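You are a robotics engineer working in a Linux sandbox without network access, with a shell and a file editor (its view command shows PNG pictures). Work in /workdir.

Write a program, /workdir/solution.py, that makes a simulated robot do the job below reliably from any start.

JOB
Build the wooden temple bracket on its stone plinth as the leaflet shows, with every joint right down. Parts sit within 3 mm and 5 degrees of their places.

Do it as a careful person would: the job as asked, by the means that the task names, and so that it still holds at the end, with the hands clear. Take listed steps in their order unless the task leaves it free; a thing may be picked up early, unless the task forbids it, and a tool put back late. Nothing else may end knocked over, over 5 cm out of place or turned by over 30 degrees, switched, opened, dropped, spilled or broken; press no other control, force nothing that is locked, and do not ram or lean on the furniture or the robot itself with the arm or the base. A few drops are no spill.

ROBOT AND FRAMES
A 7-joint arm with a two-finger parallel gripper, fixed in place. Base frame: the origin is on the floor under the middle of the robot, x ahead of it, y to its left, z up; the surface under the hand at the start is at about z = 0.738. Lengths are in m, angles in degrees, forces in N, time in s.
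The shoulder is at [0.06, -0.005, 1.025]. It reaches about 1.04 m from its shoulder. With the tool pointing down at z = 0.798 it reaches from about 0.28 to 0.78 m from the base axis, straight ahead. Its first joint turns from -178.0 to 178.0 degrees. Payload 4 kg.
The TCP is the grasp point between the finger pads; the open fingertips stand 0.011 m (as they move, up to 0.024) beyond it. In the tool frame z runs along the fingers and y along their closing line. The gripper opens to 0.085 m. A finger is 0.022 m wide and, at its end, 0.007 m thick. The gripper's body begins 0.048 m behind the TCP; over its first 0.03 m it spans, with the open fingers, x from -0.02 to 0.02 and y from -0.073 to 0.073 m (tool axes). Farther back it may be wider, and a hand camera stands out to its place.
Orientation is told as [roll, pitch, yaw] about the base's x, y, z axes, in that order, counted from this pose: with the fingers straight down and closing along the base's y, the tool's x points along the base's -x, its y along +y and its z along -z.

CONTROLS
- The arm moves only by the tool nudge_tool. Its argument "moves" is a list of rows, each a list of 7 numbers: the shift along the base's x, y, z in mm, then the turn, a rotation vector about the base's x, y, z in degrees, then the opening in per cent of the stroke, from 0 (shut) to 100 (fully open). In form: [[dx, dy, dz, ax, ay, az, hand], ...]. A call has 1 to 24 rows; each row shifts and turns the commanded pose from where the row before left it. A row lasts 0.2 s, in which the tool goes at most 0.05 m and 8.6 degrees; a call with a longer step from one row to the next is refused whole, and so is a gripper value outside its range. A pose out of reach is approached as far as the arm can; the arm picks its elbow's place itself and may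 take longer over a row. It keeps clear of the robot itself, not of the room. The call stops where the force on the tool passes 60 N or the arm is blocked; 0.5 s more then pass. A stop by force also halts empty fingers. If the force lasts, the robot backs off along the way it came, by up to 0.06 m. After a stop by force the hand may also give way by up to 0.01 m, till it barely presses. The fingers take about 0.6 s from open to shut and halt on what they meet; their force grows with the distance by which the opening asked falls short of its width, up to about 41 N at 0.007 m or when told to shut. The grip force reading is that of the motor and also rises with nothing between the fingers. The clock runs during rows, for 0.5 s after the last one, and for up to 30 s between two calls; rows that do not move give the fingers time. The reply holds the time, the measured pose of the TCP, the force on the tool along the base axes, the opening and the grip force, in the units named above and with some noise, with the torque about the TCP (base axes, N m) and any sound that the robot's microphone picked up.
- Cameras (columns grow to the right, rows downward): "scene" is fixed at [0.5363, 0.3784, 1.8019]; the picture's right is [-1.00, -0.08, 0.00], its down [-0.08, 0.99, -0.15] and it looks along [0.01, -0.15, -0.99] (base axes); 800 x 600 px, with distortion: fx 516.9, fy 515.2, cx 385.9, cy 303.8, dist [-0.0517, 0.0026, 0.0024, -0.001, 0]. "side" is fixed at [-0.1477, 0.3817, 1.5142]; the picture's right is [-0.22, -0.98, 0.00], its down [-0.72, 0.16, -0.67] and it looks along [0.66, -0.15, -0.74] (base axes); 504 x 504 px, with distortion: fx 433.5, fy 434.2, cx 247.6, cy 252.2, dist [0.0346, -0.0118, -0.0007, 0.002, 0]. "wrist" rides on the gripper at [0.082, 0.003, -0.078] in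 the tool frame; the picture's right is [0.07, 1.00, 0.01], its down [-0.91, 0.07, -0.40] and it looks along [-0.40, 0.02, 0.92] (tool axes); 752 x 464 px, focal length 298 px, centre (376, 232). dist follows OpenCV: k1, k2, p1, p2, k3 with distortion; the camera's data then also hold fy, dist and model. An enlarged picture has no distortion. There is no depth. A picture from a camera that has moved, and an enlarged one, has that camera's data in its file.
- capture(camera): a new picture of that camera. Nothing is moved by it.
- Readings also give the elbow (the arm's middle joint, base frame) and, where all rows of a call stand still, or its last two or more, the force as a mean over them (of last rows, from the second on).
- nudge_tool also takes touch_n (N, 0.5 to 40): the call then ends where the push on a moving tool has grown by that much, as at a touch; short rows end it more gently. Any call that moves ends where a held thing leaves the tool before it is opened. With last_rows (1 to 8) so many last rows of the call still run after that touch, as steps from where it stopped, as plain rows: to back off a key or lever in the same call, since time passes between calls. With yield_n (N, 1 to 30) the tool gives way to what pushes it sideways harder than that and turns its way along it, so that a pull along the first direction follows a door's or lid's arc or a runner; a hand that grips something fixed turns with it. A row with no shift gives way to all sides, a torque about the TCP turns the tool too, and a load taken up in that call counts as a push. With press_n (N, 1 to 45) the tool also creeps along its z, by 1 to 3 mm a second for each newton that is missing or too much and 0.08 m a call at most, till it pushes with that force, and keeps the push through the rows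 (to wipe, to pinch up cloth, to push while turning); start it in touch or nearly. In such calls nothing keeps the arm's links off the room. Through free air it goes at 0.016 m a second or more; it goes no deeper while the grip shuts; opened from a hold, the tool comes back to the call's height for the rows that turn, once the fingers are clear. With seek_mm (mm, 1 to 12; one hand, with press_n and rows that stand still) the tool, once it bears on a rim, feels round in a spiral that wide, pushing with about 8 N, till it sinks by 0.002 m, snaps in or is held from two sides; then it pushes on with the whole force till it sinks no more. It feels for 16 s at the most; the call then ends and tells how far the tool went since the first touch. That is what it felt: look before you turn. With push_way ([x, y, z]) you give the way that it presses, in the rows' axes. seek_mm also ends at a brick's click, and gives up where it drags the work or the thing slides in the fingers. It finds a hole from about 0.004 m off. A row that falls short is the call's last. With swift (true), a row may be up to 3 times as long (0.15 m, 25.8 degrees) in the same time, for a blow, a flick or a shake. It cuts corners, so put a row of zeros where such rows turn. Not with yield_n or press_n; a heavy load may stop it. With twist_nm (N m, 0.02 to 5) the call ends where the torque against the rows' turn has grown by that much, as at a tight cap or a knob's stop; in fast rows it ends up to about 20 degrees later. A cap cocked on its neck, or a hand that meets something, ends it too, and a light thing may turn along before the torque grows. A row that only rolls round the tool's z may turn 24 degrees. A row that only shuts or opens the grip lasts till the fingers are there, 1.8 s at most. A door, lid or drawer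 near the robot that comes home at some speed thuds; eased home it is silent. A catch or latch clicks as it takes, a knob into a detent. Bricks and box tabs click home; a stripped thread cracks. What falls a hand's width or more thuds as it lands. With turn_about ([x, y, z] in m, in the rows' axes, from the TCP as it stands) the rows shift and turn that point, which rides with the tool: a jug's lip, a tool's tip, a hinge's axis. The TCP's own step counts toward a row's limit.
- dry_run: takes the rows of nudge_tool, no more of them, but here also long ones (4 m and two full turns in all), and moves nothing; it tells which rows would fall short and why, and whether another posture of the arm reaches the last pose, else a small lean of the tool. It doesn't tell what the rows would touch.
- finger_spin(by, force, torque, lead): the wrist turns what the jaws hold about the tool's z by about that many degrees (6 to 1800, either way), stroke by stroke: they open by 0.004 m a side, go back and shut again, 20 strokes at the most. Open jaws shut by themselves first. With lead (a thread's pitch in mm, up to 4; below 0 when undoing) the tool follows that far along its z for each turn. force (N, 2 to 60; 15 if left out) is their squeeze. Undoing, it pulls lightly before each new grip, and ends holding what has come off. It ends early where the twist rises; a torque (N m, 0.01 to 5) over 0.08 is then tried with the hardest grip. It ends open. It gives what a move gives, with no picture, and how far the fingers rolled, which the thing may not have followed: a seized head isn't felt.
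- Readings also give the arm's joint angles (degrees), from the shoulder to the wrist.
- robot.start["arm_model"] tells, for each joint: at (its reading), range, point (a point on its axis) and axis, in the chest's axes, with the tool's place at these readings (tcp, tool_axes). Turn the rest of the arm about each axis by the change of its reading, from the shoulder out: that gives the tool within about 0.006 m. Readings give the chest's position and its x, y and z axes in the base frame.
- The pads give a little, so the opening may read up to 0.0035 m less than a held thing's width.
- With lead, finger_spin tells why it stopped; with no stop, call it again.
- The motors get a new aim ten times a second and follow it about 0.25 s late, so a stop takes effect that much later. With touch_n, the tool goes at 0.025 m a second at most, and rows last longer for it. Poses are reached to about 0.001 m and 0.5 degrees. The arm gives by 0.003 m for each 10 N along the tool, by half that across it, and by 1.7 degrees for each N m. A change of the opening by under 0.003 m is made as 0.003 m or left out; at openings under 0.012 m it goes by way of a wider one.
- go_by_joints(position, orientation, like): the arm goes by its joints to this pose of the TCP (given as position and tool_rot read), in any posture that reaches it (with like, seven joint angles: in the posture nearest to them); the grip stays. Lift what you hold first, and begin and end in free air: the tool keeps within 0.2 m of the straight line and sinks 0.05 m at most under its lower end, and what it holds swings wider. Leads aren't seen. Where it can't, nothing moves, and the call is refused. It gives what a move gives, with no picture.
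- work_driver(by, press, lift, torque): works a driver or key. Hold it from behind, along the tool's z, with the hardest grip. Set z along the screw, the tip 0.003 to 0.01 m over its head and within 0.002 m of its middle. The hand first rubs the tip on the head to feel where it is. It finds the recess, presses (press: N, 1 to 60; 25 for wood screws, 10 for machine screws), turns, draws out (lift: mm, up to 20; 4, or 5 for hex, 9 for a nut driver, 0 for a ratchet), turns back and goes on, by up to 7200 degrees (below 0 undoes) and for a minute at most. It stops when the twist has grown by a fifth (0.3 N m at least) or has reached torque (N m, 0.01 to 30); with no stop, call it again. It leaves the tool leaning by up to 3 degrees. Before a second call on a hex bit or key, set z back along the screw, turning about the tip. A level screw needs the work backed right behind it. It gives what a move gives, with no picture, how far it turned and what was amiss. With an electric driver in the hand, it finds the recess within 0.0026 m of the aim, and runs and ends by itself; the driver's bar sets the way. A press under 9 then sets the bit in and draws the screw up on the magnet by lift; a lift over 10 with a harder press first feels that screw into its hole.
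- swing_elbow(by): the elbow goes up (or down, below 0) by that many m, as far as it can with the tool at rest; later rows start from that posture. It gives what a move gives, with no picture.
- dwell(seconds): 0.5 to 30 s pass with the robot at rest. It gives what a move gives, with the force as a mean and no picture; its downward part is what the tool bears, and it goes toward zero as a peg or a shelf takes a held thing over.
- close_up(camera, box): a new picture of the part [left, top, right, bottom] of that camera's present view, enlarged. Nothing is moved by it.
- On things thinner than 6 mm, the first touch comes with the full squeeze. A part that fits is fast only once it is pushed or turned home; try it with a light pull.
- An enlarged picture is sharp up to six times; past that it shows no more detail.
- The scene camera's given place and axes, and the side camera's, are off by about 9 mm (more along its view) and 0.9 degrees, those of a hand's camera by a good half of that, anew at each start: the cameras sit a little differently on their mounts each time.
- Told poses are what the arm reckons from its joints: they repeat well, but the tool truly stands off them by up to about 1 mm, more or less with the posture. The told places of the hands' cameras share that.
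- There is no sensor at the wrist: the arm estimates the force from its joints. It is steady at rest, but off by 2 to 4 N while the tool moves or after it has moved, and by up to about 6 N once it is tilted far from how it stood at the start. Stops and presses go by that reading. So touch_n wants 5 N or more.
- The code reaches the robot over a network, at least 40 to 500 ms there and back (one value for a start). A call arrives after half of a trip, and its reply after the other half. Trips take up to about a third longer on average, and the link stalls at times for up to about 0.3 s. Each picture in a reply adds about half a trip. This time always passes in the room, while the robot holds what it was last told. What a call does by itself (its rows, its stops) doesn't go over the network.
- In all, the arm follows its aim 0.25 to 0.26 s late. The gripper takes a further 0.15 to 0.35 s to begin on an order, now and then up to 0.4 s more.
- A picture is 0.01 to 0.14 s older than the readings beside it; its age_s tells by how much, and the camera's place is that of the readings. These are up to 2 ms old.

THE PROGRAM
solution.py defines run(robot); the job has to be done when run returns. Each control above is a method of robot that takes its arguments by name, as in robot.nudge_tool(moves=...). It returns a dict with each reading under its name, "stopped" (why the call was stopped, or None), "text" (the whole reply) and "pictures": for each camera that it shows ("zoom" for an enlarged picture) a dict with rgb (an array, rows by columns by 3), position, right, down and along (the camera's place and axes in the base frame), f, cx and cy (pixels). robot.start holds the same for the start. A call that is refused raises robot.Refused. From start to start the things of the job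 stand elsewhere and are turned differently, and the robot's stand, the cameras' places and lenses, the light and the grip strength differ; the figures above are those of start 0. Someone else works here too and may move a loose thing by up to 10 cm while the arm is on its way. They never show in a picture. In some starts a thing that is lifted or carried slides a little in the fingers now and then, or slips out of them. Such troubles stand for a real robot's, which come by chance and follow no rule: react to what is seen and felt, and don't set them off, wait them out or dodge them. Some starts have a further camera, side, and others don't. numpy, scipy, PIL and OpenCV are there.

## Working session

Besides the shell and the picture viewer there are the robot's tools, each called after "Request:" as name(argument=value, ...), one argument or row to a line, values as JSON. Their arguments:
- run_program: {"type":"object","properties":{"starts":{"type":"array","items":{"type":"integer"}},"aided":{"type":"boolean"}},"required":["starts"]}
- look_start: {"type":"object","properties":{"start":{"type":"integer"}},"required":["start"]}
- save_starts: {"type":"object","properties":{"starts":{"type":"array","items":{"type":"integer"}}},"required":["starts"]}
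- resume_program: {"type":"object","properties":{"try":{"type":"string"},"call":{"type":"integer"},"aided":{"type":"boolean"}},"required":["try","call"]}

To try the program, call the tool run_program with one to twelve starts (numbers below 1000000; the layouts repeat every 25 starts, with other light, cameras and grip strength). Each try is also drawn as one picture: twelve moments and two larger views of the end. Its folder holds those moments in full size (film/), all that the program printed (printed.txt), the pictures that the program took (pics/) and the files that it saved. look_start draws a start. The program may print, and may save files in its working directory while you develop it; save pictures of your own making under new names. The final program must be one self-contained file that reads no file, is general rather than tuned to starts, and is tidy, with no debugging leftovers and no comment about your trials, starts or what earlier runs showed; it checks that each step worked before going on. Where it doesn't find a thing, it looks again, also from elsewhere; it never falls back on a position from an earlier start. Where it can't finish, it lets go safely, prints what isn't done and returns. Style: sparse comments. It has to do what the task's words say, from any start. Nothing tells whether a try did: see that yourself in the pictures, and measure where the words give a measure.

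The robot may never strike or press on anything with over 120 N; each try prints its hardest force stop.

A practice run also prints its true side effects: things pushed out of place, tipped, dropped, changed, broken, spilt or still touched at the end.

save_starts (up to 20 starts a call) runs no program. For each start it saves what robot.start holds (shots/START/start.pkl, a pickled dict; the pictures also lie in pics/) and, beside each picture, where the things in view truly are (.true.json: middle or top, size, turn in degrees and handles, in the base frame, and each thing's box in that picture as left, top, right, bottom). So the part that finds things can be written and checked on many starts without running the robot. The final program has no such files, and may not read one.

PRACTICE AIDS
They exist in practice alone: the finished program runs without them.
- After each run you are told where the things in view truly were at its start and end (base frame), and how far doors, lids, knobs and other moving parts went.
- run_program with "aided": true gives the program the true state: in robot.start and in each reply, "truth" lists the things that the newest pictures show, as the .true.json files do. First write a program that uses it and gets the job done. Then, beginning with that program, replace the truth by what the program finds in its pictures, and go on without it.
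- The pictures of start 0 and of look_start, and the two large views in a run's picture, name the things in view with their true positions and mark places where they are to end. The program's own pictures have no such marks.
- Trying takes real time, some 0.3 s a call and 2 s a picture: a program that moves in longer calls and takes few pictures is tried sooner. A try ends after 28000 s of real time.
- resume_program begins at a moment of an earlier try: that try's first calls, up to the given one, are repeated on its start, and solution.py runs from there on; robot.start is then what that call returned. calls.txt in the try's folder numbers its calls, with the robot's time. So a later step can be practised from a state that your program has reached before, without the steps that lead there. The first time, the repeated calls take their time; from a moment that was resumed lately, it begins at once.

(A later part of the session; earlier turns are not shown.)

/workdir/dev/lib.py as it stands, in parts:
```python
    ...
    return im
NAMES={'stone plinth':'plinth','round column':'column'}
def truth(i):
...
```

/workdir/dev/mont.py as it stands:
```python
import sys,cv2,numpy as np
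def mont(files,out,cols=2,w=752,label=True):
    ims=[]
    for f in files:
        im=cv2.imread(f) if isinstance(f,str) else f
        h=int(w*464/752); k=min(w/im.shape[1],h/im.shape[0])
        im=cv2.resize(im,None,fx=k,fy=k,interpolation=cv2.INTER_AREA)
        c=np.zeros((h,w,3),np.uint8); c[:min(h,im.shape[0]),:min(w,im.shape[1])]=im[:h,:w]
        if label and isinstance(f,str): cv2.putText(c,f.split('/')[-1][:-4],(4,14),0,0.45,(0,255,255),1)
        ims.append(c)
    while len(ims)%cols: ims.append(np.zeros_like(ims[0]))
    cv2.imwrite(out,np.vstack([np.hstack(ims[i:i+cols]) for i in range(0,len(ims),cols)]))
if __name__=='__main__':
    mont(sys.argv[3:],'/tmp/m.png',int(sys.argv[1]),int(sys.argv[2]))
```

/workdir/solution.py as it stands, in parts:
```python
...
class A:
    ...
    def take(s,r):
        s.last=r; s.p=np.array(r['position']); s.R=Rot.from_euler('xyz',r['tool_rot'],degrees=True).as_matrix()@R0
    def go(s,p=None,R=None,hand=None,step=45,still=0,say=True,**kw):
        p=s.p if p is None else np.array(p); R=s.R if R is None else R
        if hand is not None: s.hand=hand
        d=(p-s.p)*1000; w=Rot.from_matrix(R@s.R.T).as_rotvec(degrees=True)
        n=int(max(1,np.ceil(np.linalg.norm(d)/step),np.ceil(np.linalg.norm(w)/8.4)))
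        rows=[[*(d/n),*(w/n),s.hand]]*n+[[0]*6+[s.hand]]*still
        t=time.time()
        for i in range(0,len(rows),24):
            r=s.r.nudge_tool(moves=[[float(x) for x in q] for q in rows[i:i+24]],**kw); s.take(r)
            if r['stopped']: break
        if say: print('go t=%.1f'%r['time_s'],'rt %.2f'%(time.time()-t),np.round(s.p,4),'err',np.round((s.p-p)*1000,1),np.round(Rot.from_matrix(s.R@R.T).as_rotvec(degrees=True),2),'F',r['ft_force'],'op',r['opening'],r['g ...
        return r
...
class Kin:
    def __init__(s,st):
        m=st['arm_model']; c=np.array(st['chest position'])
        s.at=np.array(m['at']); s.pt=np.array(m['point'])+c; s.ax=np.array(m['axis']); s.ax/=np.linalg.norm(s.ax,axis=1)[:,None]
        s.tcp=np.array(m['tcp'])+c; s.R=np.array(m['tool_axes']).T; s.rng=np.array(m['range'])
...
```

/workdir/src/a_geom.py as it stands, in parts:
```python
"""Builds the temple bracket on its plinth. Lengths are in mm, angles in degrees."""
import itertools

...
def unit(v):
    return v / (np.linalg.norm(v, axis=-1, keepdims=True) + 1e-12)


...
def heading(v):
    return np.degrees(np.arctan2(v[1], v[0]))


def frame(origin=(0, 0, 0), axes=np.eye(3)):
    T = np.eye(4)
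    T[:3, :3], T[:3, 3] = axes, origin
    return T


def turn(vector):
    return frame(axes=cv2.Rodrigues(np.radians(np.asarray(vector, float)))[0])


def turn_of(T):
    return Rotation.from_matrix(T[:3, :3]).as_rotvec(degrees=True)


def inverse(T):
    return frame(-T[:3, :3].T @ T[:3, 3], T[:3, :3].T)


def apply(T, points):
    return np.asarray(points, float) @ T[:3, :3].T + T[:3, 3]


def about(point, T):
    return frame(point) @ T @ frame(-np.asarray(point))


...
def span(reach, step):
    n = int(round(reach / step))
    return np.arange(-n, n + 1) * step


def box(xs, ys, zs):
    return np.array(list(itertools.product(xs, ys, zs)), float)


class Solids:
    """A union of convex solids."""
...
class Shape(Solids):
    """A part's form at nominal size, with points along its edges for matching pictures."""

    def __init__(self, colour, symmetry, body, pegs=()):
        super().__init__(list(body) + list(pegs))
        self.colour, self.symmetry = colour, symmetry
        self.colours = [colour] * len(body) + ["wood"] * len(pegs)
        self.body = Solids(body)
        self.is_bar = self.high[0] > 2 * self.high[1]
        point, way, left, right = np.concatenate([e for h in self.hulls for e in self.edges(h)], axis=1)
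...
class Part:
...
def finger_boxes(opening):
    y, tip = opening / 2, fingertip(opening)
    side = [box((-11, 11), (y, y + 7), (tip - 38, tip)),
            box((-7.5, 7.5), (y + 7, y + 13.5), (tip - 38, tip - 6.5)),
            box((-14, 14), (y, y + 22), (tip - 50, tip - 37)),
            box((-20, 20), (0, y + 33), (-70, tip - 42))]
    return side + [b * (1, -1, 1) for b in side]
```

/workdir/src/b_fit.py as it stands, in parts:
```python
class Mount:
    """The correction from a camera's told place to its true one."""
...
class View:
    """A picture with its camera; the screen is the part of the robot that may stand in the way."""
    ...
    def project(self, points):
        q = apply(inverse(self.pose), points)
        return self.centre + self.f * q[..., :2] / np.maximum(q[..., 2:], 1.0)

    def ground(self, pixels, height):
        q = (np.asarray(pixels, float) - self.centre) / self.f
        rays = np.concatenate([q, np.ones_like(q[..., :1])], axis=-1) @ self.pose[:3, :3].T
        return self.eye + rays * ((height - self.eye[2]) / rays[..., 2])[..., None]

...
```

```bash
cd /workdir && df -h . | tail -1 && cat > src/c_arm.py <<'E'


DOWN = np.diag([-1.0, 1, -1, 1])
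STROKE = 85.0


def pointing(position, yaw, pitch=0.0):
    """A tool pose; a positive pitch brings the camera to the upper side."""
    return frame(position) @ turn(yaw * Z) @ DOWN @ turn(pitch * Y)


def limb(a, b, radius):
    way = unit(b - a)
    side = unit(np.cross(way, way[[1, 2, 0]] * (1, -2, 3)))
    ring = [radius * apply(turn(angle * way), side) for angle in range(0, 360, 45)]
    return np.vstack([a + ring, b + ring])


class Arm:
    def __init__(self, robot):
        self.robot = robot
        start = robot.start
        model = start["arm_model"]
        joints = 1000 * (np.vstack([model["point"], model["tcp"]])[1::2] + start["chest position"])
        self.shoulder = joints[0]
        self.upper, self.fore, self.hand = np.linalg.norm(np.diff(joints, axis=0), axis=1)
        self.reach = self.upper + self.fore - 13
        self.mounts = {name: Mount() for name in start["pictures"]}
        self.read(start)
        self.aim, self.asked = self.pose, self.opening
        self.first = {name: self.view(name, picture) for name, picture in start["pictures"].items()}
        self.camera = inverse(self.pose) @ self.first["wrist"].told

    def read(self, reply):
        axes = Rotation.from_euler("xyz", reply["tool_rot"], degrees=True).as_matrix()
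        self.pose = frame(1000 * np.array(reply["position"]), axes) @ DOWN
        self.opening = 1000 * reply["opening"]
        self.elbow = 1000 * np.array(reply["elbow"])
        self.joints = np.array(reply["joint angles"])
        self.force = np.array(reply["ft_force"])

    def wrist(self, tool):
        return apply(tool, -self.hand * Z)

    def posture(self, tool):
        """The elbow's place and the last joint's angle with the elbow up, or None out of reach."""
        line = self.wrist(tool) - self.shoulder
        length = np.linalg.norm(line)
        if length > self.reach or length < 270 or np.hypot(*line[:2]) < 215:
            return None
        along = (self.upper ** 2 - self.fore ** 2 + length ** 2) / (2 * length)
        up = unit(Z - line * line[2] / length ** 2)
        elbow = line * along / length + up * np.sqrt(self.upper ** 2 - along ** 2)
        forearm = unit(line - elbow)
        hinge = np.cross(forearm, tool[:3, 2])
        if not -0.38 < forearm @ tool[:3, 2] < 0.98 or hinge @ np.cross(Z, line) < 0:
            return None
        return self.shoulder + elbow, heading([-hinge @ tool[:3, 1], hinge @ tool[:3, 0]])

    def leaned(self, tool, most):
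        """The pose itself where it is in reach, else tipped about the TCP by as little as will do."""
        tcp = tool[:3, 3]
        axis = unit(np.cross(tool[:3, 2], tcp - self.shoulder))
        for angle in sorted(span(most, 1.0), key=abs):
            pose = about(tcp, turn(angle * axis)) @ tool
            if self.posture(pose):
                return pose
        return None

    def follow(self, poses, opening=None, pace=40.0, rest=0, **options):
        """Goes through the poses; tells whether the tool came to the last one unhindered."""
        if opening is not None:
            self.asked = opening
        hand = float(np.clip(100 * self.asked / STROKE, 0, 100))
        rows = []
        for a, b in zip([self.aim] + poses, poses):
            step = np.r_[b[:3, 3] - a[:3, 3], turn_of(b @ inverse(a))]
            n = 1 + int(max(np.linalg.norm(step[:3]) / pace, np.linalg.norm(step[3:]) / 8.5))
            rows += [(step / n).tolist() + [hand]] * n
            self.aim = b
        rows += [[0.0] * 6 + [hand]] * rest
        for k in range(0, len(rows), 24):
            reply = self.robot.nudge_tool(moves=rows[k:k + 24], **options)
            self.read(reply)
            if reply["stopped"]:
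                self.aim = self.pose
                return False
        return True

    def grip(self, opening):
        return self.follow([], opening, rest=2)

    def jump(self, tool):
        """Goes by the joints to a pose in free air, with the elbow up."""
        like = [heading(self.wrist(tool) - self.shoulder), 30, 0, 80, 0, 65, self.posture(tool)[1]]
        angles = Rotation.from_matrix((tool @ DOWN)[:3, :3]).as_euler("xyz", degrees=True)
        self.read(self.robot.go_by_joints(position=(tool[:3, 3] / 1000).tolist(), orientation=angles.tolist(),
                                          like=[float(angle) for angle in like]))
        self.aim = tool

    def view(self, camera, picture):
        solids = [apply(self.pose, b) for b in finger_boxes(self.opening)]
        if camera != "wrist":
            wrist = self.wrist(self.pose)
            solids += [limb(self.shoulder, self.elbow, 60), limb(self.elbow, wrist, 60),
                       limb(apply(self.pose, -70 * Z), apply(self.pose, -(self.hand + 50) * Z), 58),
                       apply(self.pose, box((0, 105), (-35, 35), (-190, -60)))]
        return View(picture, self.mounts[camera], Solids(solids))

    def picture(self, camera, window=None):
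        if window is None:
            return self.view(camera, self.robot.capture(camera=camera)["pictures"][camera])
        reply = self.robot.close_up(camera=camera, box=[int(edge) for edge in window])
        return self.view(camera, reply["pictures"]["zoom"])

    def preview(self, camera, tool):
        """What a camera would have in sight with the tool at that pose."""
        view = copy.copy(self.first[camera])
        view.screen, view.drift = None, np.zeros(3)
        if camera == "wrist":
            view.told = tool @ self.camera
        return view

    def look(self, points, camera="wrist", border=8.0):
        """A picture, enlarged as far as it still holds the points."""
        view = self.preview(camera, self.pose)
        pixels = view.project(np.vstack([points + step for step in box(*[(-border, border)] * 3)]))
        low, high = np.clip([pixels.min(0), pixels.max(0)], 0, view.size)
        half = view.size * max(((high - low) / view.size).max(), 1 / 6) / 2
        middle = np.clip((low + high) / 2, half, view.size - half)
        return self.picture(camera, np.r_[middle - half, middle + half])
E
sed -i 's/^import itertools$/import copy\nimport functools\nimport itertools/' src/a_geom.py
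cat > dev/build.sh <<'E'
#!/bin/bash
# build.sh [extra files]: src/[a-y]_*.py + (extra files or src/z_run.py) -> solution.py
cd /workdir
if [ $# -eq 0 ]; then cat src/[a-z]_*.py > solution.py; else cat src/[a-y]_*.py "$@" > solution.py; fi
python -m py_compile solution.py && wc -l solution.py
E
chmod +x dev/build.sh
cat > dev/x_collect.py <<'E'


import pickle, time
def run(robot):
    arm = Arm(robot)
    log = []
    def shot(tag, fn):
        v = fn(); log.append(dict(tag=tag, pose=arm.pose, opening=arm.opening, elbow=arm.elbow, joints=arm.joints)); return v
    def say(tag):
        p = arm.posture(arm.aim)
        print(tag, np.round(arm.pose[:3,3]-arm.aim[:3,3],1), np.round(turn_of(arm.pose@inverse(arm.aim)),2), arm.joints, p and (np.round(p[0]-arm.elbow), round(p[1])), arm.force)
    sc = arm.first['scene']; z0 = 740
    az0 = heading(sc.ground(sc.centre, z0) - arm.shoulder)
    tr = {t['name']: t for t in robot.start['truth']}
    for k, az in enumerate(az0 + span(40, 10)):
        out = apply(turn(az*Z), X); p = arm.shoulder*(1,1,0) + 400*out + (z0+300)*Z
        T = about(p, turn(25*np.cross(out, Z))) @ pointing(p, az-90)
        if k == 0: arm.jump(T); arm.follow([], rest=2)
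        else: arm.follow([T], rest=2)
        say('sweep')
        shot('sweep', lambda: arm.picture('wrist'))
        if k in (0, 8):
            r = robot.capture(camera='scene'); shot('scene', lambda: 0)
            tr.update({t['name']: t for t in r['truth']})
            pts = np.array([arm.shoulder*(1,1,0)+apply(turn(a*Z), X)*r+z0*Z for a in az0+np.arange(-8,62,4)*(1 if k==0 else -1) for r in range(300,860,40)])
            for i, j in {tuple(q) for q in (sc.project(pts)//(200,150)).astype(int).tolist()}:
                if 0<=i<4 and 0<=j<4: shot('tile', lambda: arm.picture('scene', [200*i,150*j,200*i+200,150*j+150]))
    c = np.array(tr['stone plinth']['centre'])*1000; c[2] = z0
    az = heading(c - arm.shoulder)
    pl = Part('plinth', frame(c) @ turn(tr['stone plinth']['yaw']*Z), 1.05)
    for yaw, back, h, pitch in ((-90,30,190,0),(-90,30,110,0),(-20,50,100,0),(-20,10,200,0),(-180,-40,170,30),(-180,-20,90,20),(-270,30,110,0),(-270,30,190,0)):
        T = pointing(c + h*Z, az+yaw) @ frame(back*X) @ turn(pitch*Y)
        T = arm.leaned(T, 20)
        a = arm.aim
        mid = frame((a[:3,3]+T[:3,3])/2 - 60*apply(turn(az*Z), X)*(yaw==-180 and h>100), (turn(turn_of(T@inverse(a))/2)@a)[:3,:3])
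        print(arm.follow([mid, T], rest=2)); say('cal')
        if h == 170:
            t=time.time(); r = robot.swing_elbow(by=0.3); arm.read(r); print(r['text'], time.time()-t); say('swing'); arm.follow([], rest=2); say('rest')
        shot('calfull', lambda: arm.picture('wrist'))
        shot('cal', lambda: arm.look(pl.corners))
    pickle.dump((robot.start, log), open('log.pkl', 'wb'))
E
dev/build.sh dev/x_collect.py
```

```text
/dev/vda        252G  1.6G   80G   2% /
698 solution.py
```

Request:
run_program(
  starts=[0,6],
  aided=true,
)

```text
start 0: the program ran to its end; ended at 44 s after 60 calls; force stops 0; side effects: none; picture: runs/007_start0/film.png
truly, at the start (base frame, m): stone plinth middle [0.566, 0.321, 0.762], turned 59.0 degrees; round column middle [0.723, 0.187, 0.768], turned 159.0 degrees; large cross block middle [0.667, 0.106, 0.753], turned 108.0 degrees; short blue arm middle [0.286, 0.387, 0.753], turned 133.0 degrees; short green arm middle [0.442, 0.225, 0.753], turned 170.0 degrees; grooved block middle [0.76, -0.074, 0.748], turned -116.0 degrees; grooved block middle [0.892, 0.253, 0.748], turned -167.0 degrees; grooved block middle [0.534, 0.147, 0.748], turned 135.0 degrees; grooved block middle [0.643, 0.009, 0.748], turned -23.0 degrees; small cross block middle [0.599, 0.155, 0.748], turned -57.0 degrees; long blue arm middle [0.289, 0.572, 0.753], turned -122.0 degrees; long green arm middle [0.417, 0.468, 0.753], turned 47.0 degrees; grooved block middle [0.75, 0.141, 0.748], turned 61.0 degrees; grooved block middle [0.756, 0.035, 0.748], turned -84.0 degrees; grooved block middle [0.875, 0.128, 0.748], turned -107.0 degrees; grooved block middle [0.716, 0.249, 0.748], turned 153.0 degrees
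truly, at the end (base frame, m): stone plinth middle [0.566, 0.321, 0.762], turned 59.0 degrees; round column middle [0.723, 0.187, 0.768], turned 159.0 degrees; large cross block middle [0.667, 0.106, 0.753], turned 108.0 degrees; short blue arm middle [0.286, 0.387, 0.753], turned 133.0 degrees; short green arm middle [0.442, 0.225, 0.753], turned 170.0 degrees; grooved block middle [0.76, -0.074, 0.748], turned -116.0 degrees; grooved block middle [0.892, 0.253, 0.748], turned -167.0 degrees; grooved block middle [0.534, 0.147, 0.748], turned 135.0 degrees; grooved block middle [0.643, 0.009, 0.748], turned -23.0 degrees; small cross block middle [0.599, 0.155, 0.748], turned -57.0 degrees; long blue arm middle [0.289, 0.572, 0.753], turned -122.0 degrees; long green arm middle [0.417, 0.468, 0.753], turned 47.0 degrees; grooved block middle [0.75, 0.141, 0.748], turned 61.0 degrees; grooved block middle [0.756, 0.035, 0.748], turned -84.0 degrees; grooved block middle [0.875, 0.128, 0.748], turned -107.0 degrees; grooved block middle [0.716, 0.249, 0.748], turned 153.0 degrees
, -12.,   0.]), 90) [ 0.5  0.7 -0.9]
sweep [-0.3  0.  -0.5] [-0.13  0.05  0.02] [-17.5  -2.4 -38.3 115.2  -4.1  41.9  95.6] (array([  5., -13.,   0.]), 90) [-0.2  0.9  0. ]
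sweep [-0.  -0.2  0.4] [-0.11  0.17 -0.28] [-12.2  -2.7 -42.6 115.1  -4.6  42.1  95.9] (array([  9., -14.,   0.]), 90) [ 0.4 -0.3 -0.3]
sweep [-0.4 -0.8  0.4] [-0.07 -0.07  0.12] [ -7.   -3.3 -46.7 115.4  -6.   42.   97.8] (array([ 15., -15.,   0.]), 90) [-0.3  0.6 -0.3]
sweep [-0.4 -0.3  0.3] [-0.    0.    0.12] [ -1.8  -3.5 -51.  115.4  -6.9  42.   98.6] (array([ 20., -14.,   1.]), 90) [-0.4  1.5 -1.2]
sweep [-0.7 -0.4 -0.4] [-0.    0.    0.02] [  3.5  -3.9 -55.2 115.4  -7.8  42.2  99.4] (array([ 25., -13.,   1.]), 90) [-0.1  1.1  0.7]
True
cal [-0.7 -0.1 -0.6] [-0.05  0.08 -0.33] [ 21.4  48.7 -32.2  59.8  24.2  77.5  73. ] (array([-52.,  60.,  16.]), 87) [-1.5  0.2 -1.3]
True
cal [-0.2 -1.   0.3] [-0.05  0.08 -0.23] [ 21.1  53.  -30.5  66.5  26.2  67.   71. ] (array([-54.,  66.,  18.]), 87) [-0.8  0.2  0. ]
True
cal [-0.1 -0.4  0.7] [-0.1  -0.02 -0.13] [ 10.6  53.1 -46.3  79.1  39.9  64.6 130.2] (array([-86., 108.,  44.]), 158) [ 0.3 -0.7  0.8]
True
cal [-0.2 -0.6  0.1] [-0.1  -0.02 -0.23] [ 12.2  51.4 -49.6  61.4  37.   81.7 138. ] (array([-78.,  92.,  40.]), 160) [ 0.7  0.  -0.6]
True
cal [ 0. -0.  0.] [0.07 0.05 0.22] [ 31.6  26.1  -0.4 109.6  -1.9  14.4   2.9] (array([-3.,  4., -1.]), 0) [ 0.3  0.5 -0.4]
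time_s: 35.2
position: [0.5325, 0.2993, 0.9101]
tool_rot: [-0.1, 30.0, -147.0]
ft_force: [0.2, 0.7, -0.4]
wrist_torque: [-0.25, 0.23, 0.02]
opening: 0.0853
grip_force: 0.0
joint angles: [31.6, 26.1, -0.4, 109.6, -1.9, 14.4, 2.9]
elbow: [0.22, 0.0919, 1.403]
out of reach, approached as far as the arm can: row 1
chest position: [-0.0, 0.0001, 1.0249]
chest axes: [[1.0, 0.0, 0.0], [0.0, 1.0, 0.0], [0.0, 0.0, 1.0]] 0.7197420597076416
swing [ 0.1 -0.   0.1] [0.07 0.05 0.22] [ 31.6  26.1  -0.4 109.6  -1.9  14.4   2.9] (array([-3.,  4., -1.]), 0) [ 0.2  0.7 -0.4]
rest [ 0.1 -0.   0.1] [0.07 0.05 0.22] [ 31.6  26.1  -0.4 109.6  -1.9  14.4   2.9] (array([-3.,  4., -1.]), 0) [ 0.3  0.6 -0.4]
True
cal [-0.2 -0.4  0.2] [ 0.16  0.1  -0.06] [32.3 38.5  0.4 99.3 -1.7 22.2  2.2] (array([-2.,  3., -1.]), 0) [-0.9  1.  -1.2]
True
cal [ 0.7 -0.2  0. ] [ 0.11  0.19 -0.03] [ 42.1  51.   27.1  67.7 -22.9  66.5 -71.8] (array([ 30., -61.,  10.]), -87) [-1.3  0.4 -0.5]
True
cal [ 1.  -0.7  0.5] [0.17 0.11 0.07] [ 41.8  46.4  28.   61.  -20.7  77.1 -73.9] (array([ 26., -56.,   8.]), -87) [-0.8 -0.6 -0.9]

start 6: the program ran to its end; ended at 63 s after 64 calls; force stops 0; side effects: none; picture: runs/007_start6/film.png
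truly, at the start (base frame, m): stone plinth middle [0.645, 0.318, 0.765], turned -49.0 degrees; round column middle [0.468, 0.193, 0.772], turned -144.0 degrees; large cross block middle [0.56, 0.212, 0.756], turned 75.0 degrees; short blue arm middle [0.322, 0.258, 0.756], turned -33.0 degrees; short green arm middle [0.208, 0.377, 0.756], turned -42.0 degrees; grooved block middle [0.444, 0.312, 0.751], turned 179.0 degrees; grooved block middle [0.732, -0.038, 0.751], turned -3.0 degrees; grooved block middle [0.686, 0.063, 0.751], turned -21.0 degrees; grooved block middle [0.542, 0.082, 0.751], turned 153.0 degrees; small cross block middle [0.496, 0.128, 0.751], turned -71.0 degrees; long blue arm middle [0.386, 0.574, 0.756], turned -140.0 degrees; long green arm middle [0.355, 0.319, 0.756], turned -39.0 degrees; grooved block middle [0.776, -0.064, 0.751], turned -122.0 degrees; grooved block middle [0.728, 0.15, 0.751], turned 133.0 degrees; grooved block middle [0.733, -0.116, 0.751], turned 62.0 degrees; grooved block middle [0.895, 0.239, 0.751], turned 101.0 degrees
truly, at the end (base frame, m): stone plinth middle [0.645, 0.318, 0.765], turned -49.0 degrees; round column middle [0.468, 0.193, 0.772], turned -144.0 degrees; large cross block middle [0.56, 0.212, 0.756], turned 75.0 degrees; short blue arm middle [0.322, 0.258, 0.756], turned -33.0 degrees; short green arm middle [0.208, 0.377, 0.756], turned -42.0 degrees; grooved block middle [0.444, 0.312, 0.751], turned 179.0 degrees; grooved block middle [0.732, -0.038, 0.751], turned -3.0 degrees; grooved block middle [0.686, 0.063, 0.751], turned -21.0 degrees; grooved block middle [0.542, 0.082, 0.751], turned 153.0 degrees; small cross block middle [0.496, 0.128, 0.751], turned -71.0 degrees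; long blue arm middle [0.386, 0.574, 0.756], turned -140.0 degrees; long green arm middle [0.355, 0.319, 0.756], turned -39.0 degrees; grooved block middle [0.776, -0.064, 0.751], turned -122.0 degrees; grooved block middle [0.728, 0.15, 0.751], turned 133.0 degrees; grooved block middle [0.733, -0.116, 0.751], turned 62.0 degrees; grooved block middle [0.895, 0.239, 0.751], turned 101.0 degrees
  42.   93.6] (array([ 1., -9.,  0.]), 90) [ 1.2 -1.4  2. ]
sweep [-0.1  0.2  0.2] [-0.17  0.15 -0.09] [-22.5  -1.6 -41.9 114.4  -3.1  42.   94.5] (array([  3., -11.,   0.]), 90) [ 0.9 -1.6  2.7]
sweep [-0.3  0.1  0.2] [-0.28  0.06  0.01] [-17.1  -1.7 -46.1 114.5  -3.6  42.   95.3] (array([  7., -12.,   0.]), 90) [ 1.3 -1.5  2.6]
sweep [ 0.  -0.2 -0.1] [-0.14  0.01 -0.19] [-11.9  -2.1 -50.3 114.7  -4.4  41.8  96.1] (array([ 12., -14.,   0.]), 90) [ 1.4 -0.7  1.3]
sweep [-0.1 -0.5 -0.1] [-0.14 -0.02 -0.09] [ -6.8  -2.6 -54.5 114.8  -5.5  41.9  97.4] (array([ 17., -14.,   0.]), 90) [ 1.  -0.8  1.2]
sweep [ 0.1 -0.5 -0.1] [-0.14 -0.04 -0.09] [ -7.4  -3.6 -63.5 114.8  -8.   42.2 100.2] (array([ 28., -16.,   1.]), 90) [ 2.  -1.1  3.2]
True
cal [-0.1  0.4 -0.6] [-0.18 -0.1  -0.16] [ 23.4  59.5 -30.3  35.2  26.   89.2  78.5] (array([-31.,  43.,  17.]), 87) [ 0.1 -1.9  0.6]
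True
cal [-0.5  0.1  0.1] [-0.13 -0.18 -0.16] [ 21.9  62.2 -29.4  44.8  26.6  77.7  76.2] (array([-35.,  53.,  17.]), 87) [ 0.7 -1.9  0.5]
True
cal [-0.8  0.2  0.1] [ 0.3   0.05 -0.06] [ 12.5  59.2 -42.8  61.7  37.7  71.6 137.5] (array([-62.,  94.,  39.]), 158) [ 0.4 -0.5  2.2]
True
cal [-0.9 -0.3 -0.1] [ 0.3   0.05 -0.06] [ 17.1  59.3 -42.9  38.6  35.6  90.2 146.6] (array([-45.,  64.,  28.]), 160) [-1.3 -1.6  0.7]
True
cal [0.1 0.3 0.2] [-0.    0.    0.14] [27.5 32.9 -1.  96.5  0.4 20.6  0.5] (array([-2.,  6.,  1.]), 0) [ 1.1 -0.1  1.1]
time_s: 50.9
position: [0.6101, 0.2989, 0.9098]
tool_rot: [0.0, 29.9, -150.9]
ft_force: [0.9, -0.1, 1.2]
wrist_torque: [0.06, 0.38, 0.09]
opening: 0.0853
grip_force: 0.0
joint angles: [27.5, 33.0, -1.1, 96.5, 0.5, 20.6, 0.5]
elbow: [0.2659, 0.1009, 1.3781]
out of reach, approached as far as the arm can: row 1
chest position: [0.0, 0.0, 1.0249]
chest axes: [[1.0, 0.0, 0.0], [0.0, 1.0, 0.0], [0.0, 0.0, 1.0]] 0.7805140018463135
swing [ 0.1  0.3 -0.2] [-0.05  0.09  0.14] [27.5 33.  -1.1 96.5  0.5 20.6  0.5] (array([-3.,  6.,  1.]), 0) [ 0.9 -0.1  1.2]
rest [ 0.1  0.3 -0.1] [-0.    0.    0.14] [27.5 33.  -1.1 96.5  0.5 20.6  0.5] (array([-3.,  6.,  1.]), 0) [ 1.2 -0.1  1.2]
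True
cal [-0.8  0.3 -0.7] [0.16 0.09 0.11] [27.7 45.2 -0.9 84.7  0.4 30.1  0.6] (array([-3.,  6.,  1.]), 0) [1.5 0.3 3.4]
True
cal [0.2 0.2 0.5] [-0.04 -0.14  0.14] [ 33.5  60.   22.6  45.8 -19.9  76.9 -77.9] (array([ 20., -40.,   8.]), -87) [ 0.5 -0.4  1.6]
True
cal [ 0.4 -0.1  0.7] [-0.13 -0.18  0.24] [ 32.2  57.3  22.8  36.4 -18.9  88.4 -79.7] (array([ 14., -32.,   7.]), -87) [ 1.1 -1.3  1.9]
```

```bash
cd /workdir && ls runs/007_start0/pics | grep png | tr '\n' ' ' && python dev/mont.py 4 490 $(ls runs/007_start0/pics/*wrist.png | sed -n '2p;4p;6p;8p;10,18p' | head -12)
```

```text
000_scene.png 000_side.png 000_wrist.png 003_wrist.png 004_scene.png 005_zoom.png 006_zoom.png 007_zoom.png 008_zoom.png 009_zoom.png 010_zoom.png 011_zoom.png 013_wrist.png 015_wrist.png 018_wrist.png 020_wrist.png 022_wrist.png 024_wrist.png 027_wrist.png 029_wrist.png 030_scene.png 031_zoom.png 032_zoom.png 033_zoom.png 034_zoom.png 035_zoom.png 036_zoom.png 038_wrist.png 039_zoom.png 042_wrist.png 043_zoom.png 045_wrist.png 046_zoom.png 049_wrist.png 050_zoom.png 055_wrist.png 056_zoom.png 058_wrist.png 059_zoom.png 062_wrist.png 063_zoom.png 065_wrist.png 066_zoom.png 
```

View /tmp/m.png

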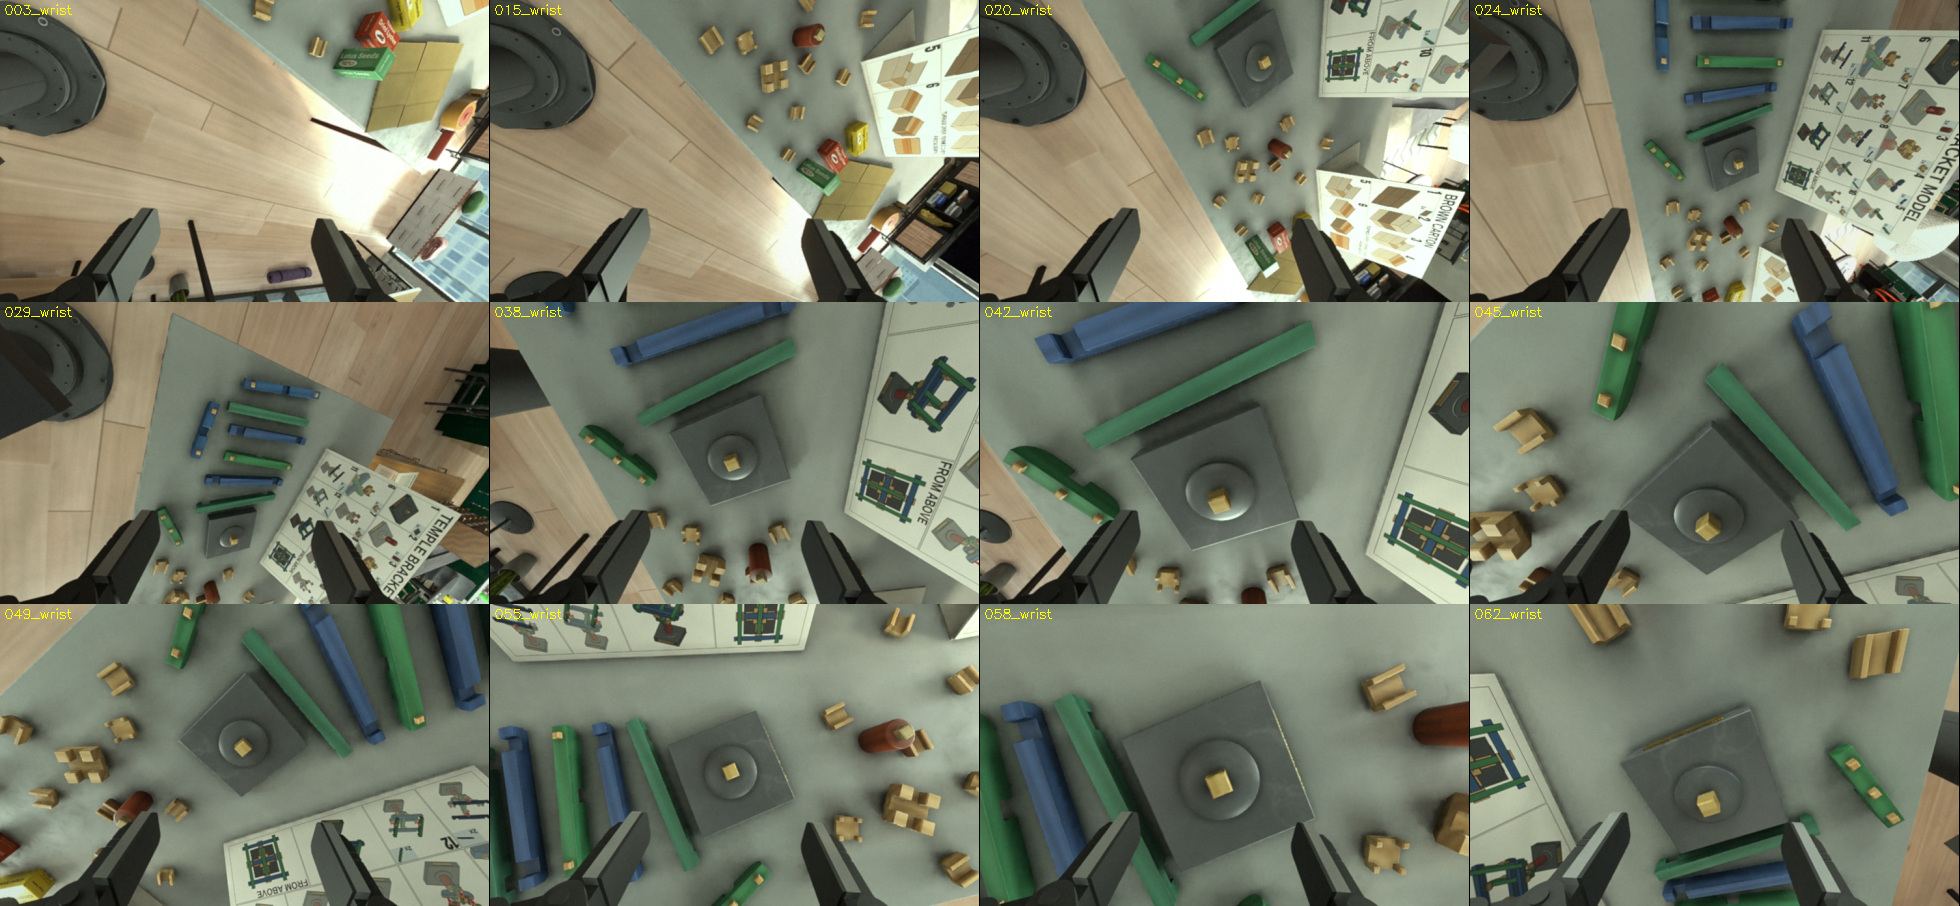

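```bash
cd /workdir && python - <<'E'
s=open('dev/x_collect.py').read()
s=s.replace("400*out","450*out").replace("turn(25*np.cross(out, Z))) @ pointing(p, az-90)","turn(30*np.cross(out, Z))) @ pointing(p, az-90, 12)")
s=s.replace("        print(tag, np","        0 and print(tag, np").replace("if h == 170:","if 0:").replace("print(arm.follow([mid, T], rest=2))","arm.follow([mid, T], rest=2)")
open('dev/x_collect.py','w').write(s)
E
dev/build.sh dev/x_collect.py
```

```text
698 solution.py
```

Request:
run_program(
  starts=[1,4,7,9,12,13,16,22],
  aided=true,
)

```text
start 1: the program ran to its end; ended at 40 s after 63 calls; force stops 0; side effects: none; picture: runs/008_start1/film.png
truly, at the start (base frame, m): stone plinth middle [0.581, 0.052, 0.758], turned -119.0 degrees; round column middle [0.686, -0.039, 0.765], turned 119.0 degrees; large cross block middle [0.387, -0.221, 0.749], turned -133.0 degrees; short blue arm middle [0.424, 0.153, 0.749], turned 112.0 degrees; short green arm middle [0.453, 0.269, 0.749], turned 110.0 degrees; grooved block middle [0.513, -0.097, 0.744], turned 104.0 degrees; grooved block middle [0.422, -0.323, 0.744], turned 147.0 degrees; grooved block middle [0.575, -0.11, 0.744], turned -149.0 degrees; grooved block middle [0.706, 0.012, 0.744], turned 41.0 degrees; small cross block middle [0.381, -0.072, 0.744], turned 36.0 degrees; long blue arm middle [0.608, 0.182, 0.749], turned -5.0 degrees; long green arm middle [0.589, 0.262, 0.749], turned -12.0 degrees; grooved block middle [0.618, -0.268, 0.744], turned 119.0 degrees; grooved block middle [0.712, 0.102, 0.744], turned -156.0 degrees; grooved block middle [0.621, -0.153, 0.744], turned -67.0 degrees; grooved block middle [0.53, -0.2, 0.744],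 turned -39.0 degrees
truly, at the end (base frame, m): stone plinth middle [0.581, 0.052, 0.758], turned -119.0 degrees; round column middle [0.686, -0.039, 0.765], turned 119.0 degrees; large cross block middle [0.387, -0.221, 0.749], turned -133.0 degrees; short blue arm middle [0.424, 0.153, 0.749], turned 112.0 degrees; short green arm middle [0.453, 0.269, 0.749], turned 110.0 degrees; grooved block middle [0.513, -0.097, 0.744], turned 104.0 degrees; grooved block middle [0.422, -0.323, 0.744], turned 147.0 degrees; grooved block middle [0.575, -0.11, 0.744], turned -149.0 degrees; grooved block middle [0.706, 0.012, 0.744], turned 41.0 degrees; small cross block middle [0.381, -0.072, 0.744], turned 36.0 degrees; long blue arm middle [0.608, 0.182, 0.749], turned -5.0 degrees; long green arm middle [0.589, 0.262, 0.749], turned -12.0 degrees; grooved block middle [0.618, -0.268, 0.744], turned 119.0 degrees; grooved block middle [0.712, 0.102, 0.744], turned -156.0 degrees; grooved block middle [0.621, -0.153, 0.744], turned -67.0 degrees; grooved block middle [0.53, -0.2, 0.744], turned -39.0 degrees

start 4: the program ran to its end; ended at 43 s after 58 calls; force stops 0; side effects: none; picture: runs/008_start4/film.png
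truly, at the start (base frame, m): stone plinth middle [0.516, 0.271, 0.764], turned -161.0 degrees; round column middle [0.62, 0.417, 0.771], turned -22.0 degrees; large cross block middle [0.69, 0.15, 0.755], turned -64.0 degrees; short blue arm middle [0.208, 0.548, 0.755], turned -56.0 degrees; short green arm middle [0.309, 0.431, 0.755], turned -40.0 degrees; grooved block middle [0.779, 0.345, 0.749], turned -92.0 degrees; grooved block middle [0.368, 0.356, 0.749], turned 104.0 degrees; grooved block middle [0.67, 0.039, 0.749], turned 175.0 degrees; grooved block middle [0.627, 0.106, 0.749], turned 110.0 degrees; small cross block middle [0.494, 0.381, 0.749], turned 103.0 degrees; long blue arm middle [0.524, 0.498, 0.755], turned -133.0 degrees; long green arm middle [0.435, 0.485, 0.755], turned 49.0 degrees; grooved block middle [0.617, 0.311, 0.749], turned -171.0 degrees; grooved block middle [0.811, 0.079, 0.749], turned -161.0 degrees; grooved block middle [0.699, 0.418, 0.749], turned -154.0 degrees; grooved block middle [0.763, 0.225, 0.749], turned 86.0 degrees
truly, at the end (base frame, m): stone plinth middle [0.516, 0.271, 0.764], turned -161.0 degrees; round column middle [0.62, 0.417, 0.771], turned -22.0 degrees; large cross block middle [0.69, 0.15, 0.755], turned -64.0 degrees; short blue arm middle [0.208, 0.548, 0.755], turned -56.0 degrees; short green arm middle [0.309, 0.431, 0.755], turned -40.0 degrees; grooved block middle [0.779, 0.345, 0.749], turned -92.0 degrees; grooved block middle [0.368, 0.356, 0.749], turned 104.0 degrees; grooved block middle [0.67, 0.039, 0.749], turned 175.0 degrees; grooved block middle [0.627, 0.106, 0.749], turned 110.0 degrees; small cross block middle [0.494, 0.381, 0.749], turned 103.0 degrees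; long blue arm middle [0.524, 0.498, 0.755], turned -133.0 degrees; long green arm middle [0.435, 0.485, 0.755], turned 49.0 degrees; grooved block middle [0.617, 0.311, 0.749], turned -171.0 degrees; grooved block middle [0.811, 0.079, 0.749], turned -161.0 degrees; grooved block middle [0.699, 0.418, 0.749], turned -154.0 degrees; grooved block middle [0.763, 0.225, 0.749], turned 86.0 degrees

start 7: the program ran to its end; ended at 62 s after 63 calls; force stops 0; side effects: none; picture: runs/008_start7/film.png
truly, at the start (base frame, m): stone plinth middle [0.622, 0.314, 0.755], turned -18.0 degrees; round column middle [0.503, 0.174, 0.761], turned 168.0 degrees; large cross block middle [0.788, 0.16, 0.746], turned 114.0 degrees; short blue arm middle [0.351, 0.244, 0.746], turned -49.0 degrees; short green arm middle [0.253, 0.373, 0.746], turned -73.0 degrees; grooved block middle [0.845, 0.269, 0.741], turned 14.0 degrees; grooved block middle [0.793, -0.038, 0.741], turned 157.0 degrees; grooved block middle [0.866, 0.088, 0.741], turned 80.0 degrees; grooved block middle [0.601, 0.054, 0.741], turned -131.0 degrees; small cross block middle [0.505, 0.291, 0.741], turned -64.0 degrees; long blue arm middle [0.343, 0.546, 0.746], turned -137.0 degrees; long green arm middle [0.299, 0.562, 0.746], turned 38.0 degrees; grooved block middle [0.646, 0.124, 0.741], turned -69.0 degrees; grooved block middle [0.735, 0.251, 0.741], turned 22.0 degrees; grooved block middle [0.66, 0.015, 0.741], turned -42.0 degrees; grooved block middle [0.648, 0.185, 0.741], turned -173.0 degrees
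truly, at the end (base frame, m): stone plinth middle [0.622, 0.314, 0.755], turned -18.0 degrees; round column middle [0.503, 0.174, 0.761], turned 168.0 degrees; large cross block middle [0.788, 0.16, 0.746], turned 114.0 degrees; short blue arm middle [0.351, 0.244, 0.746], turned -49.0 degrees; short green arm middle [0.253, 0.373, 0.746], turned -73.0 degrees; grooved block middle [0.845, 0.269, 0.741], turned 14.0 degrees; grooved block middle [0.793, -0.038, 0.741], turned 157.0 degrees; grooved block middle [0.866, 0.088, 0.741], turned 80.0 degrees; grooved block middle [0.601, 0.054, 0.741], turned -131.0 degrees; small cross block middle [0.505, 0.291, 0.741], turned -64.0 degrees; long blue arm middle [0.343, 0.546, 0.746], turned -137.0 degrees; long green arm middle [0.299, 0.562, 0.746], turned 38.0 degrees; grooved block middle [0.646, 0.124, 0.741], turned -69.0 degrees; grooved block middle [0.735, 0.251, 0.741], turned 22.0 degrees; grooved block middle [0.66, 0.015, 0.741], turned -42.0 degrees; grooved block middle [0.648, 0.185, 0.741], turned -173.0 degrees

start 9: the program ran to its end; ended at 53 s after 64 calls; force stops 0; side effects: none; picture: runs/008_start9/film.png
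truly, at the start (base frame, m): stone plinth middle [0.432, 0.208, 0.762], turned 169.0 degrees; round column middle [0.767, 0.255, 0.77], turned 49.0 degrees; large cross block middle [0.633, 0.004, 0.753], turned -114.0 degrees; short blue arm middle [0.533, 0.409, 0.753], turned 69.0 degrees; short green arm middle [0.21, 0.322, 0.753], turned 122.0 degrees; grooved block middle [0.299, 0.176, 0.747], turned -28.0 degrees; grooved block middle [0.535, 0.036, 0.747], turned 55.0 degrees; grooved block middle [0.63, -0.087, 0.747], turned 138.0 degrees; grooved block middle [0.606, 0.238, 0.747], turned 71.0 degrees; small cross block middle [0.466, 0.02, 0.747], turned 154.0 degrees; long blue arm middle [0.382, 0.414, 0.753], turned 44.0 degrees; long green arm middle [0.336, 0.305, 0.753], turned 43.0 degrees; grooved block middle [0.562, 0.321, 0.747], turned -52.0 degrees; grooved block middle [0.735, -0.002, 0.747], turned 107.0 degrees; grooved block middle [0.739, 0.154, 0.747], turned -129.0 degrees; grooved block middle [0.589, 0.159, 0.747], turned 56.0 degrees
truly, at the end (base frame, m): stone plinth middle [0.432, 0.208, 0.762], turned 169.0 degrees; round column middle [0.767, 0.255, 0.77], turned 49.0 degrees; large cross block middle [0.633, 0.004, 0.753], turned -114.0 degrees; short blue arm middle [0.533, 0.409, 0.753], turned 69.0 degrees; short green arm middle [0.21, 0.322, 0.753], turned 122.0 degrees; grooved block middle [0.299, 0.176, 0.747], turned -28.0 degrees; grooved block middle [0.535, 0.036, 0.747], turned 55.0 degrees; grooved block middle [0.63, -0.087, 0.747], turned 138.0 degrees; grooved block middle [0.606, 0.238, 0.747], turned 71.0 degrees; small cross block middle [0.466, 0.02, 0.747], turned 154.0 degrees; long blue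 arm middle [0.382, 0.414, 0.753], turned 44.0 degrees; long green arm middle [0.336, 0.305, 0.753], turned 43.0 degrees; grooved block middle [0.562, 0.321, 0.747], turned -52.0 degrees; grooved block middle [0.735, -0.002, 0.747], turned 107.0 degrees; grooved block middle [0.739, 0.154, 0.747], turned -129.0 degrees; grooved block middle [0.589, 0.159, 0.747], turned 56.0 degrees

start 12: the program ran to its end; ended at 70 s after 63 calls; force stops 0; side effects: none; picture: runs/008_start12/film.png
truly, at the start (base frame, m): stone plinth middle [0.569, 0.363, 0.769], turned 151.0 degrees; round column middle [0.639, 0.474, 0.776], turned -14.0 degrees; large cross block middle [0.766, 0.369, 0.759], turned -136.0 degrees; short blue arm middle [0.142, 0.564, 0.759], turned -62.0 degrees; short green arm middle [0.247, 0.437, 0.759], turned 114.0 degrees; grooved block middle [0.502, 0.205, 0.754], turned 150.0 degrees; grooved block middle [0.618, 0.149, 0.754], turned 18.0 degrees; grooved block middle [0.645, 0.233, 0.754], turned 71.0 degrees; grooved block middle [0.727, 0.237, 0.754], turned -7.0 degrees; small cross block middle [0.451, 0.405, 0.754], turned 34.0 degrees; long blue arm middle [0.225, 0.562, 0.759], turned -51.0 degrees; long green arm middle [0.411, 0.494, 0.759], turned 45.0 degrees; grooved block middle [0.566, 0.12, 0.754], turned -39.0 degrees; grooved block middle [0.492, 0.496, 0.754], turned -4.0 degrees; grooved block middle [0.815, 0.285, 0.754], turned 141.0 degrees; grooved block middle [0.645, 0.03, 0.754], turned -93.0 degrees
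truly, at the end (base frame, m): stone plinth middle [0.569, 0.363, 0.769], turned 151.0 degrees; round column middle [0.639, 0.474, 0.776], turned -14.0 degrees; large cross block middle [0.766, 0.369, 0.759], turned -136.0 degrees; short blue arm middle [0.142, 0.564, 0.759], turned -62.0 degrees; short green arm middle [0.247, 0.437, 0.759], turned 114.0 degrees; grooved block middle [0.502, 0.205, 0.754], turned 150.0 degrees; grooved block middle [0.618, 0.149, 0.754], turned 18.0 degrees; grooved block middle [0.645, 0.233, 0.754], turned 71.0 degrees; grooved block middle [0.727, 0.237, 0.754], turned -7.0 degrees; small cross block middle [0.451, 0.405, 0.754], turned 34.0 degrees; long blue arm middle [0.225, 0.562, 0.759], turned -51.0 degrees; long green arm middle [0.411, 0.494, 0.759], turned 45.0 degrees; grooved block middle [0.566, 0.12, 0.754], turned -39.0 degrees; grooved block middle [0.492, 0.496, 0.754], turned -4.0 degrees; grooved block middle [0.815, 0.285, 0.754], turned 141.0 degrees; grooved block middle [0.645, 0.03, 0.754], turned -93.0 degrees

start 13: the program ran to its end; ended at 48 s after 64 calls; force stops 0; side effects: none; picture: runs/008_start13/film.png
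truly, at the start (base frame, m): stone plinth middle [0.553, 0.311, 0.76], turned 58.0 degrees; round column middle [0.774, -0.076, 0.768], turned -35.0 degrees; large cross block middle [0.569, 0.134, 0.751], turned -165.0 degrees; short blue arm middle [0.351, 0.294, 0.751], turned 126.0 degrees; short green arm middle [0.252, 0.442, 0.751], turned -176.0 degrees; grooved block middle [0.565, 0.025, 0.746], turned 86.0 degrees; grooved block middle [0.488, 0.15, 0.746], turned 66.0 degrees; grooved block middle [0.741, 0.002, 0.746], turned -65.0 degrees; grooved block middle [0.636, 0.205, 0.746], turned 179.0 degrees; small cross block middle [0.665, -0.042, 0.746], turned 163.0 degrees; long blue arm middle [0.478, 0.469, 0.751], turned -146.0 degrees; long green arm middle [0.438, 0.516, 0.751], turned 48.0 degrees; grooved block middle [0.905, 0.164, 0.746], turned 16.0 degrees; grooved block middle [0.673, 0.067, 0.746], turned 164.0 degrees; grooved block middle [0.732, 0.169, 0.746], turned -130.0 degrees; grooved block middle [0.823, 0.118, 0.746], turned 8.0 degrees
truly, at the end (base frame, m): stone plinth middle [0.553, 0.311, 0.76], turned 58.0 degrees; round column middle [0.774, -0.076, 0.768], turned -35.0 degrees; large cross block middle [0.569, 0.134, 0.751], turned -165.0 degrees; short blue arm middle [0.351, 0.294, 0.751], turned 126.0 degrees; short green arm middle [0.252, 0.442, 0.751], turned -176.0 degrees; grooved block middle [0.565, 0.025, 0.746], turned 86.0 degrees; grooved block middle [0.488, 0.15, 0.746], turned 66.0 degrees; grooved block middle [0.741, 0.002, 0.746], turned -65.0 degrees; grooved block middle [0.636, 0.205, 0.746], turned 179.0 degrees; small cross block middle [0.665, -0.042, 0.746], turned 163.0 degrees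; long blue arm middle [0.478, 0.469, 0.751], turned -146.0 degrees; long green arm middle [0.438, 0.516, 0.751], turned 48.0 degrees; grooved block middle [0.905, 0.164, 0.746], turned 16.0 degrees; grooved block middle [0.673, 0.067, 0.746], turned 164.0 degrees; grooved block middle [0.732, 0.169, 0.746], turned -130.0 degrees; grooved block middle [0.823, 0.118, 0.746], turned 8.0 degrees

start 16: the program ran to its end; ended at 59 s after 58 calls; force stops 0; side effects: none; picture: runs/008_start16/film.png
truly, at the start (base frame, m): stone plinth middle [0.61, 0.301, 0.762], turned -48.0 degrees; round column middle [0.868, -0.046, 0.769], turned 31.0 degrees; large cross block middle [0.672, 0.128, 0.752], turned -66.0 degrees; short blue arm middle [0.246, 0.302, 0.752], turned -64.0 degrees; short green arm middle [0.345, 0.181, 0.752], turned 151.0 degrees; grooved block middle [0.513, 0.119, 0.747], turned 169.0 degrees; grooved block middle [0.598, 0.083, 0.747], turned 38.0 degrees; grooved block middle [0.767, -0.054, 0.747], turned 90.0 degrees; grooved block middle [0.668, 0.03, 0.747], turned 128.0 degrees; small cross block middle [0.535, 0.168, 0.747], turned 82.0 degrees; long blue arm middle [0.283, 0.435, 0.752], turned -146.0 degrees; long green arm middle [0.441, 0.362, 0.752], turned 43.0 degrees; grooved block middle [0.683, -0.096, 0.747], turned 62.0 degrees; grooved block middle [0.439, 0.113, 0.747], turned -98.0 degrees; grooved block middle [0.732, 0.205, 0.747], turned -80.0 degrees; grooved block middle [0.757, 0.13, 0.747], turned 23.0 degrees
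truly, at the end (base frame, m): stone plinth middle [0.61, 0.301, 0.762], turned -48.0 degrees; round column middle [0.868, -0.046, 0.769], turned 31.0 degrees; large cross block middle [0.672, 0.128, 0.752], turned -66.0 degrees; short blue arm middle [0.246, 0.302, 0.752], turned -64.0 degrees; short green arm middle [0.345, 0.181, 0.752], turned 151.0 degrees; grooved block middle [0.513, 0.119, 0.747], turned 169.0 degrees; grooved block middle [0.598, 0.083, 0.747], turned 38.0 degrees; grooved block middle [0.767, -0.054, 0.747], turned 90.0 degrees; grooved block middle [0.668, 0.03, 0.747], turned 128.0 degrees; small cross block middle [0.535, 0.168, 0.747], turned 82.0 degrees; long blue arm middle [0.283, 0.435, 0.752], turned -146.0 degrees; long green arm middle [0.441, 0.362, 0.752], turned 43.0 degrees; grooved block middle [0.683, -0.096, 0.747], turned 62.0 degrees; grooved block middle [0.439, 0.113, 0.747], turned -98.0 degrees; grooved block middle [0.732, 0.205, 0.747], turned -80.0 degrees; grooved block middle [0.757, 0.13, 0.747], turned 23.0 degrees

start 22: the program ran to its end; ended at 58 s after 61 calls; force stops 0; side effects: none; picture: runs/008_start22/film.png
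truly, at the start (base frame, m): stone plinth middle [0.405, 0.269, 0.77], turned -96.0 degrees; round column middle [0.478, 0.108, 0.777], turned -68.0 degrees; large cross block middle [0.661, 0.262, 0.762], turned -62.0 degrees; short blue arm middle [0.145, 0.459, 0.762], turned -33.0 degrees; short green arm middle [0.234, 0.357, 0.762], turned -96.0 degrees; grooved block middle [0.567, 0.302, 0.757], turned 150.0 degrees; grooved block middle [0.773, 0.242, 0.757], turned -32.0 degrees; grooved block middle [0.669, 0.133, 0.757], turned 171.0 degrees; grooved block middle [0.48, 0.437, 0.757], turned -80.0 degrees; small cross block middle [0.622, 0.186, 0.757], turned 7.0 degrees; long blue arm middle [0.405, 0.496, 0.762], turned 61.0 degrees; long green arm middle [0.236, 0.614, 0.762], turned -140.0 degrees; grooved block middle [0.74, 0.142, 0.757], turned 119.0 degrees; grooved block middle [0.611, 0.058, 0.757], turned 148.0 degrees; grooved block middle [0.54, 0.12, 0.757], turned -120.0 degrees; grooved block middle [0.576, 0.0, 0.757], turned 29.0 degrees
truly, at the end (base frame, m): stone plinth middle [0.405, 0.269, 0.77], turned -96.0 degrees; round column middle [0.478, 0.108, 0.777], turned -68.0 degrees; large cross block middle [0.661, 0.262, 0.762], turned -62.0 degrees; short blue arm middle [0.145, 0.459, 0.762], turned -33.0 degrees; short green arm middle [0.234, 0.357, 0.762], turned -96.0 degrees; grooved block middle [0.567, 0.302, 0.757], turned 150.0 degrees; grooved block middle [0.773, 0.242, 0.757], turned -32.0 degrees; grooved block middle [0.669, 0.133, 0.757], turned 171.0 degrees; grooved block middle [0.48, 0.437, 0.757], turned -80.0 degrees; small cross block middle [0.622, 0.186, 0.757], turned 7.0 degrees; long blue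 arm middle [0.405, 0.496, 0.762], turned 61.0 degrees; long green arm middle [0.236, 0.614, 0.762], turned -140.0 degrees; grooved block middle [0.74, 0.142, 0.757], turned 119.0 degrees; grooved block middle [0.611, 0.058, 0.757], turned 148.0 degrees; grooved block middle [0.54, 0.12, 0.757], turned -120.0 degrees; grooved block middle [0.576, 0.0, 0.757], turned 29.0 degrees
```

```bash
cd /workdir && ls runs
```

```text
003_start2
004_start11
005_start11
006_start11
007_start0
007_start6
008_start1
008_start12
008_start13
008_start16
008_start22
008_start4
008_start7
008_start9
```

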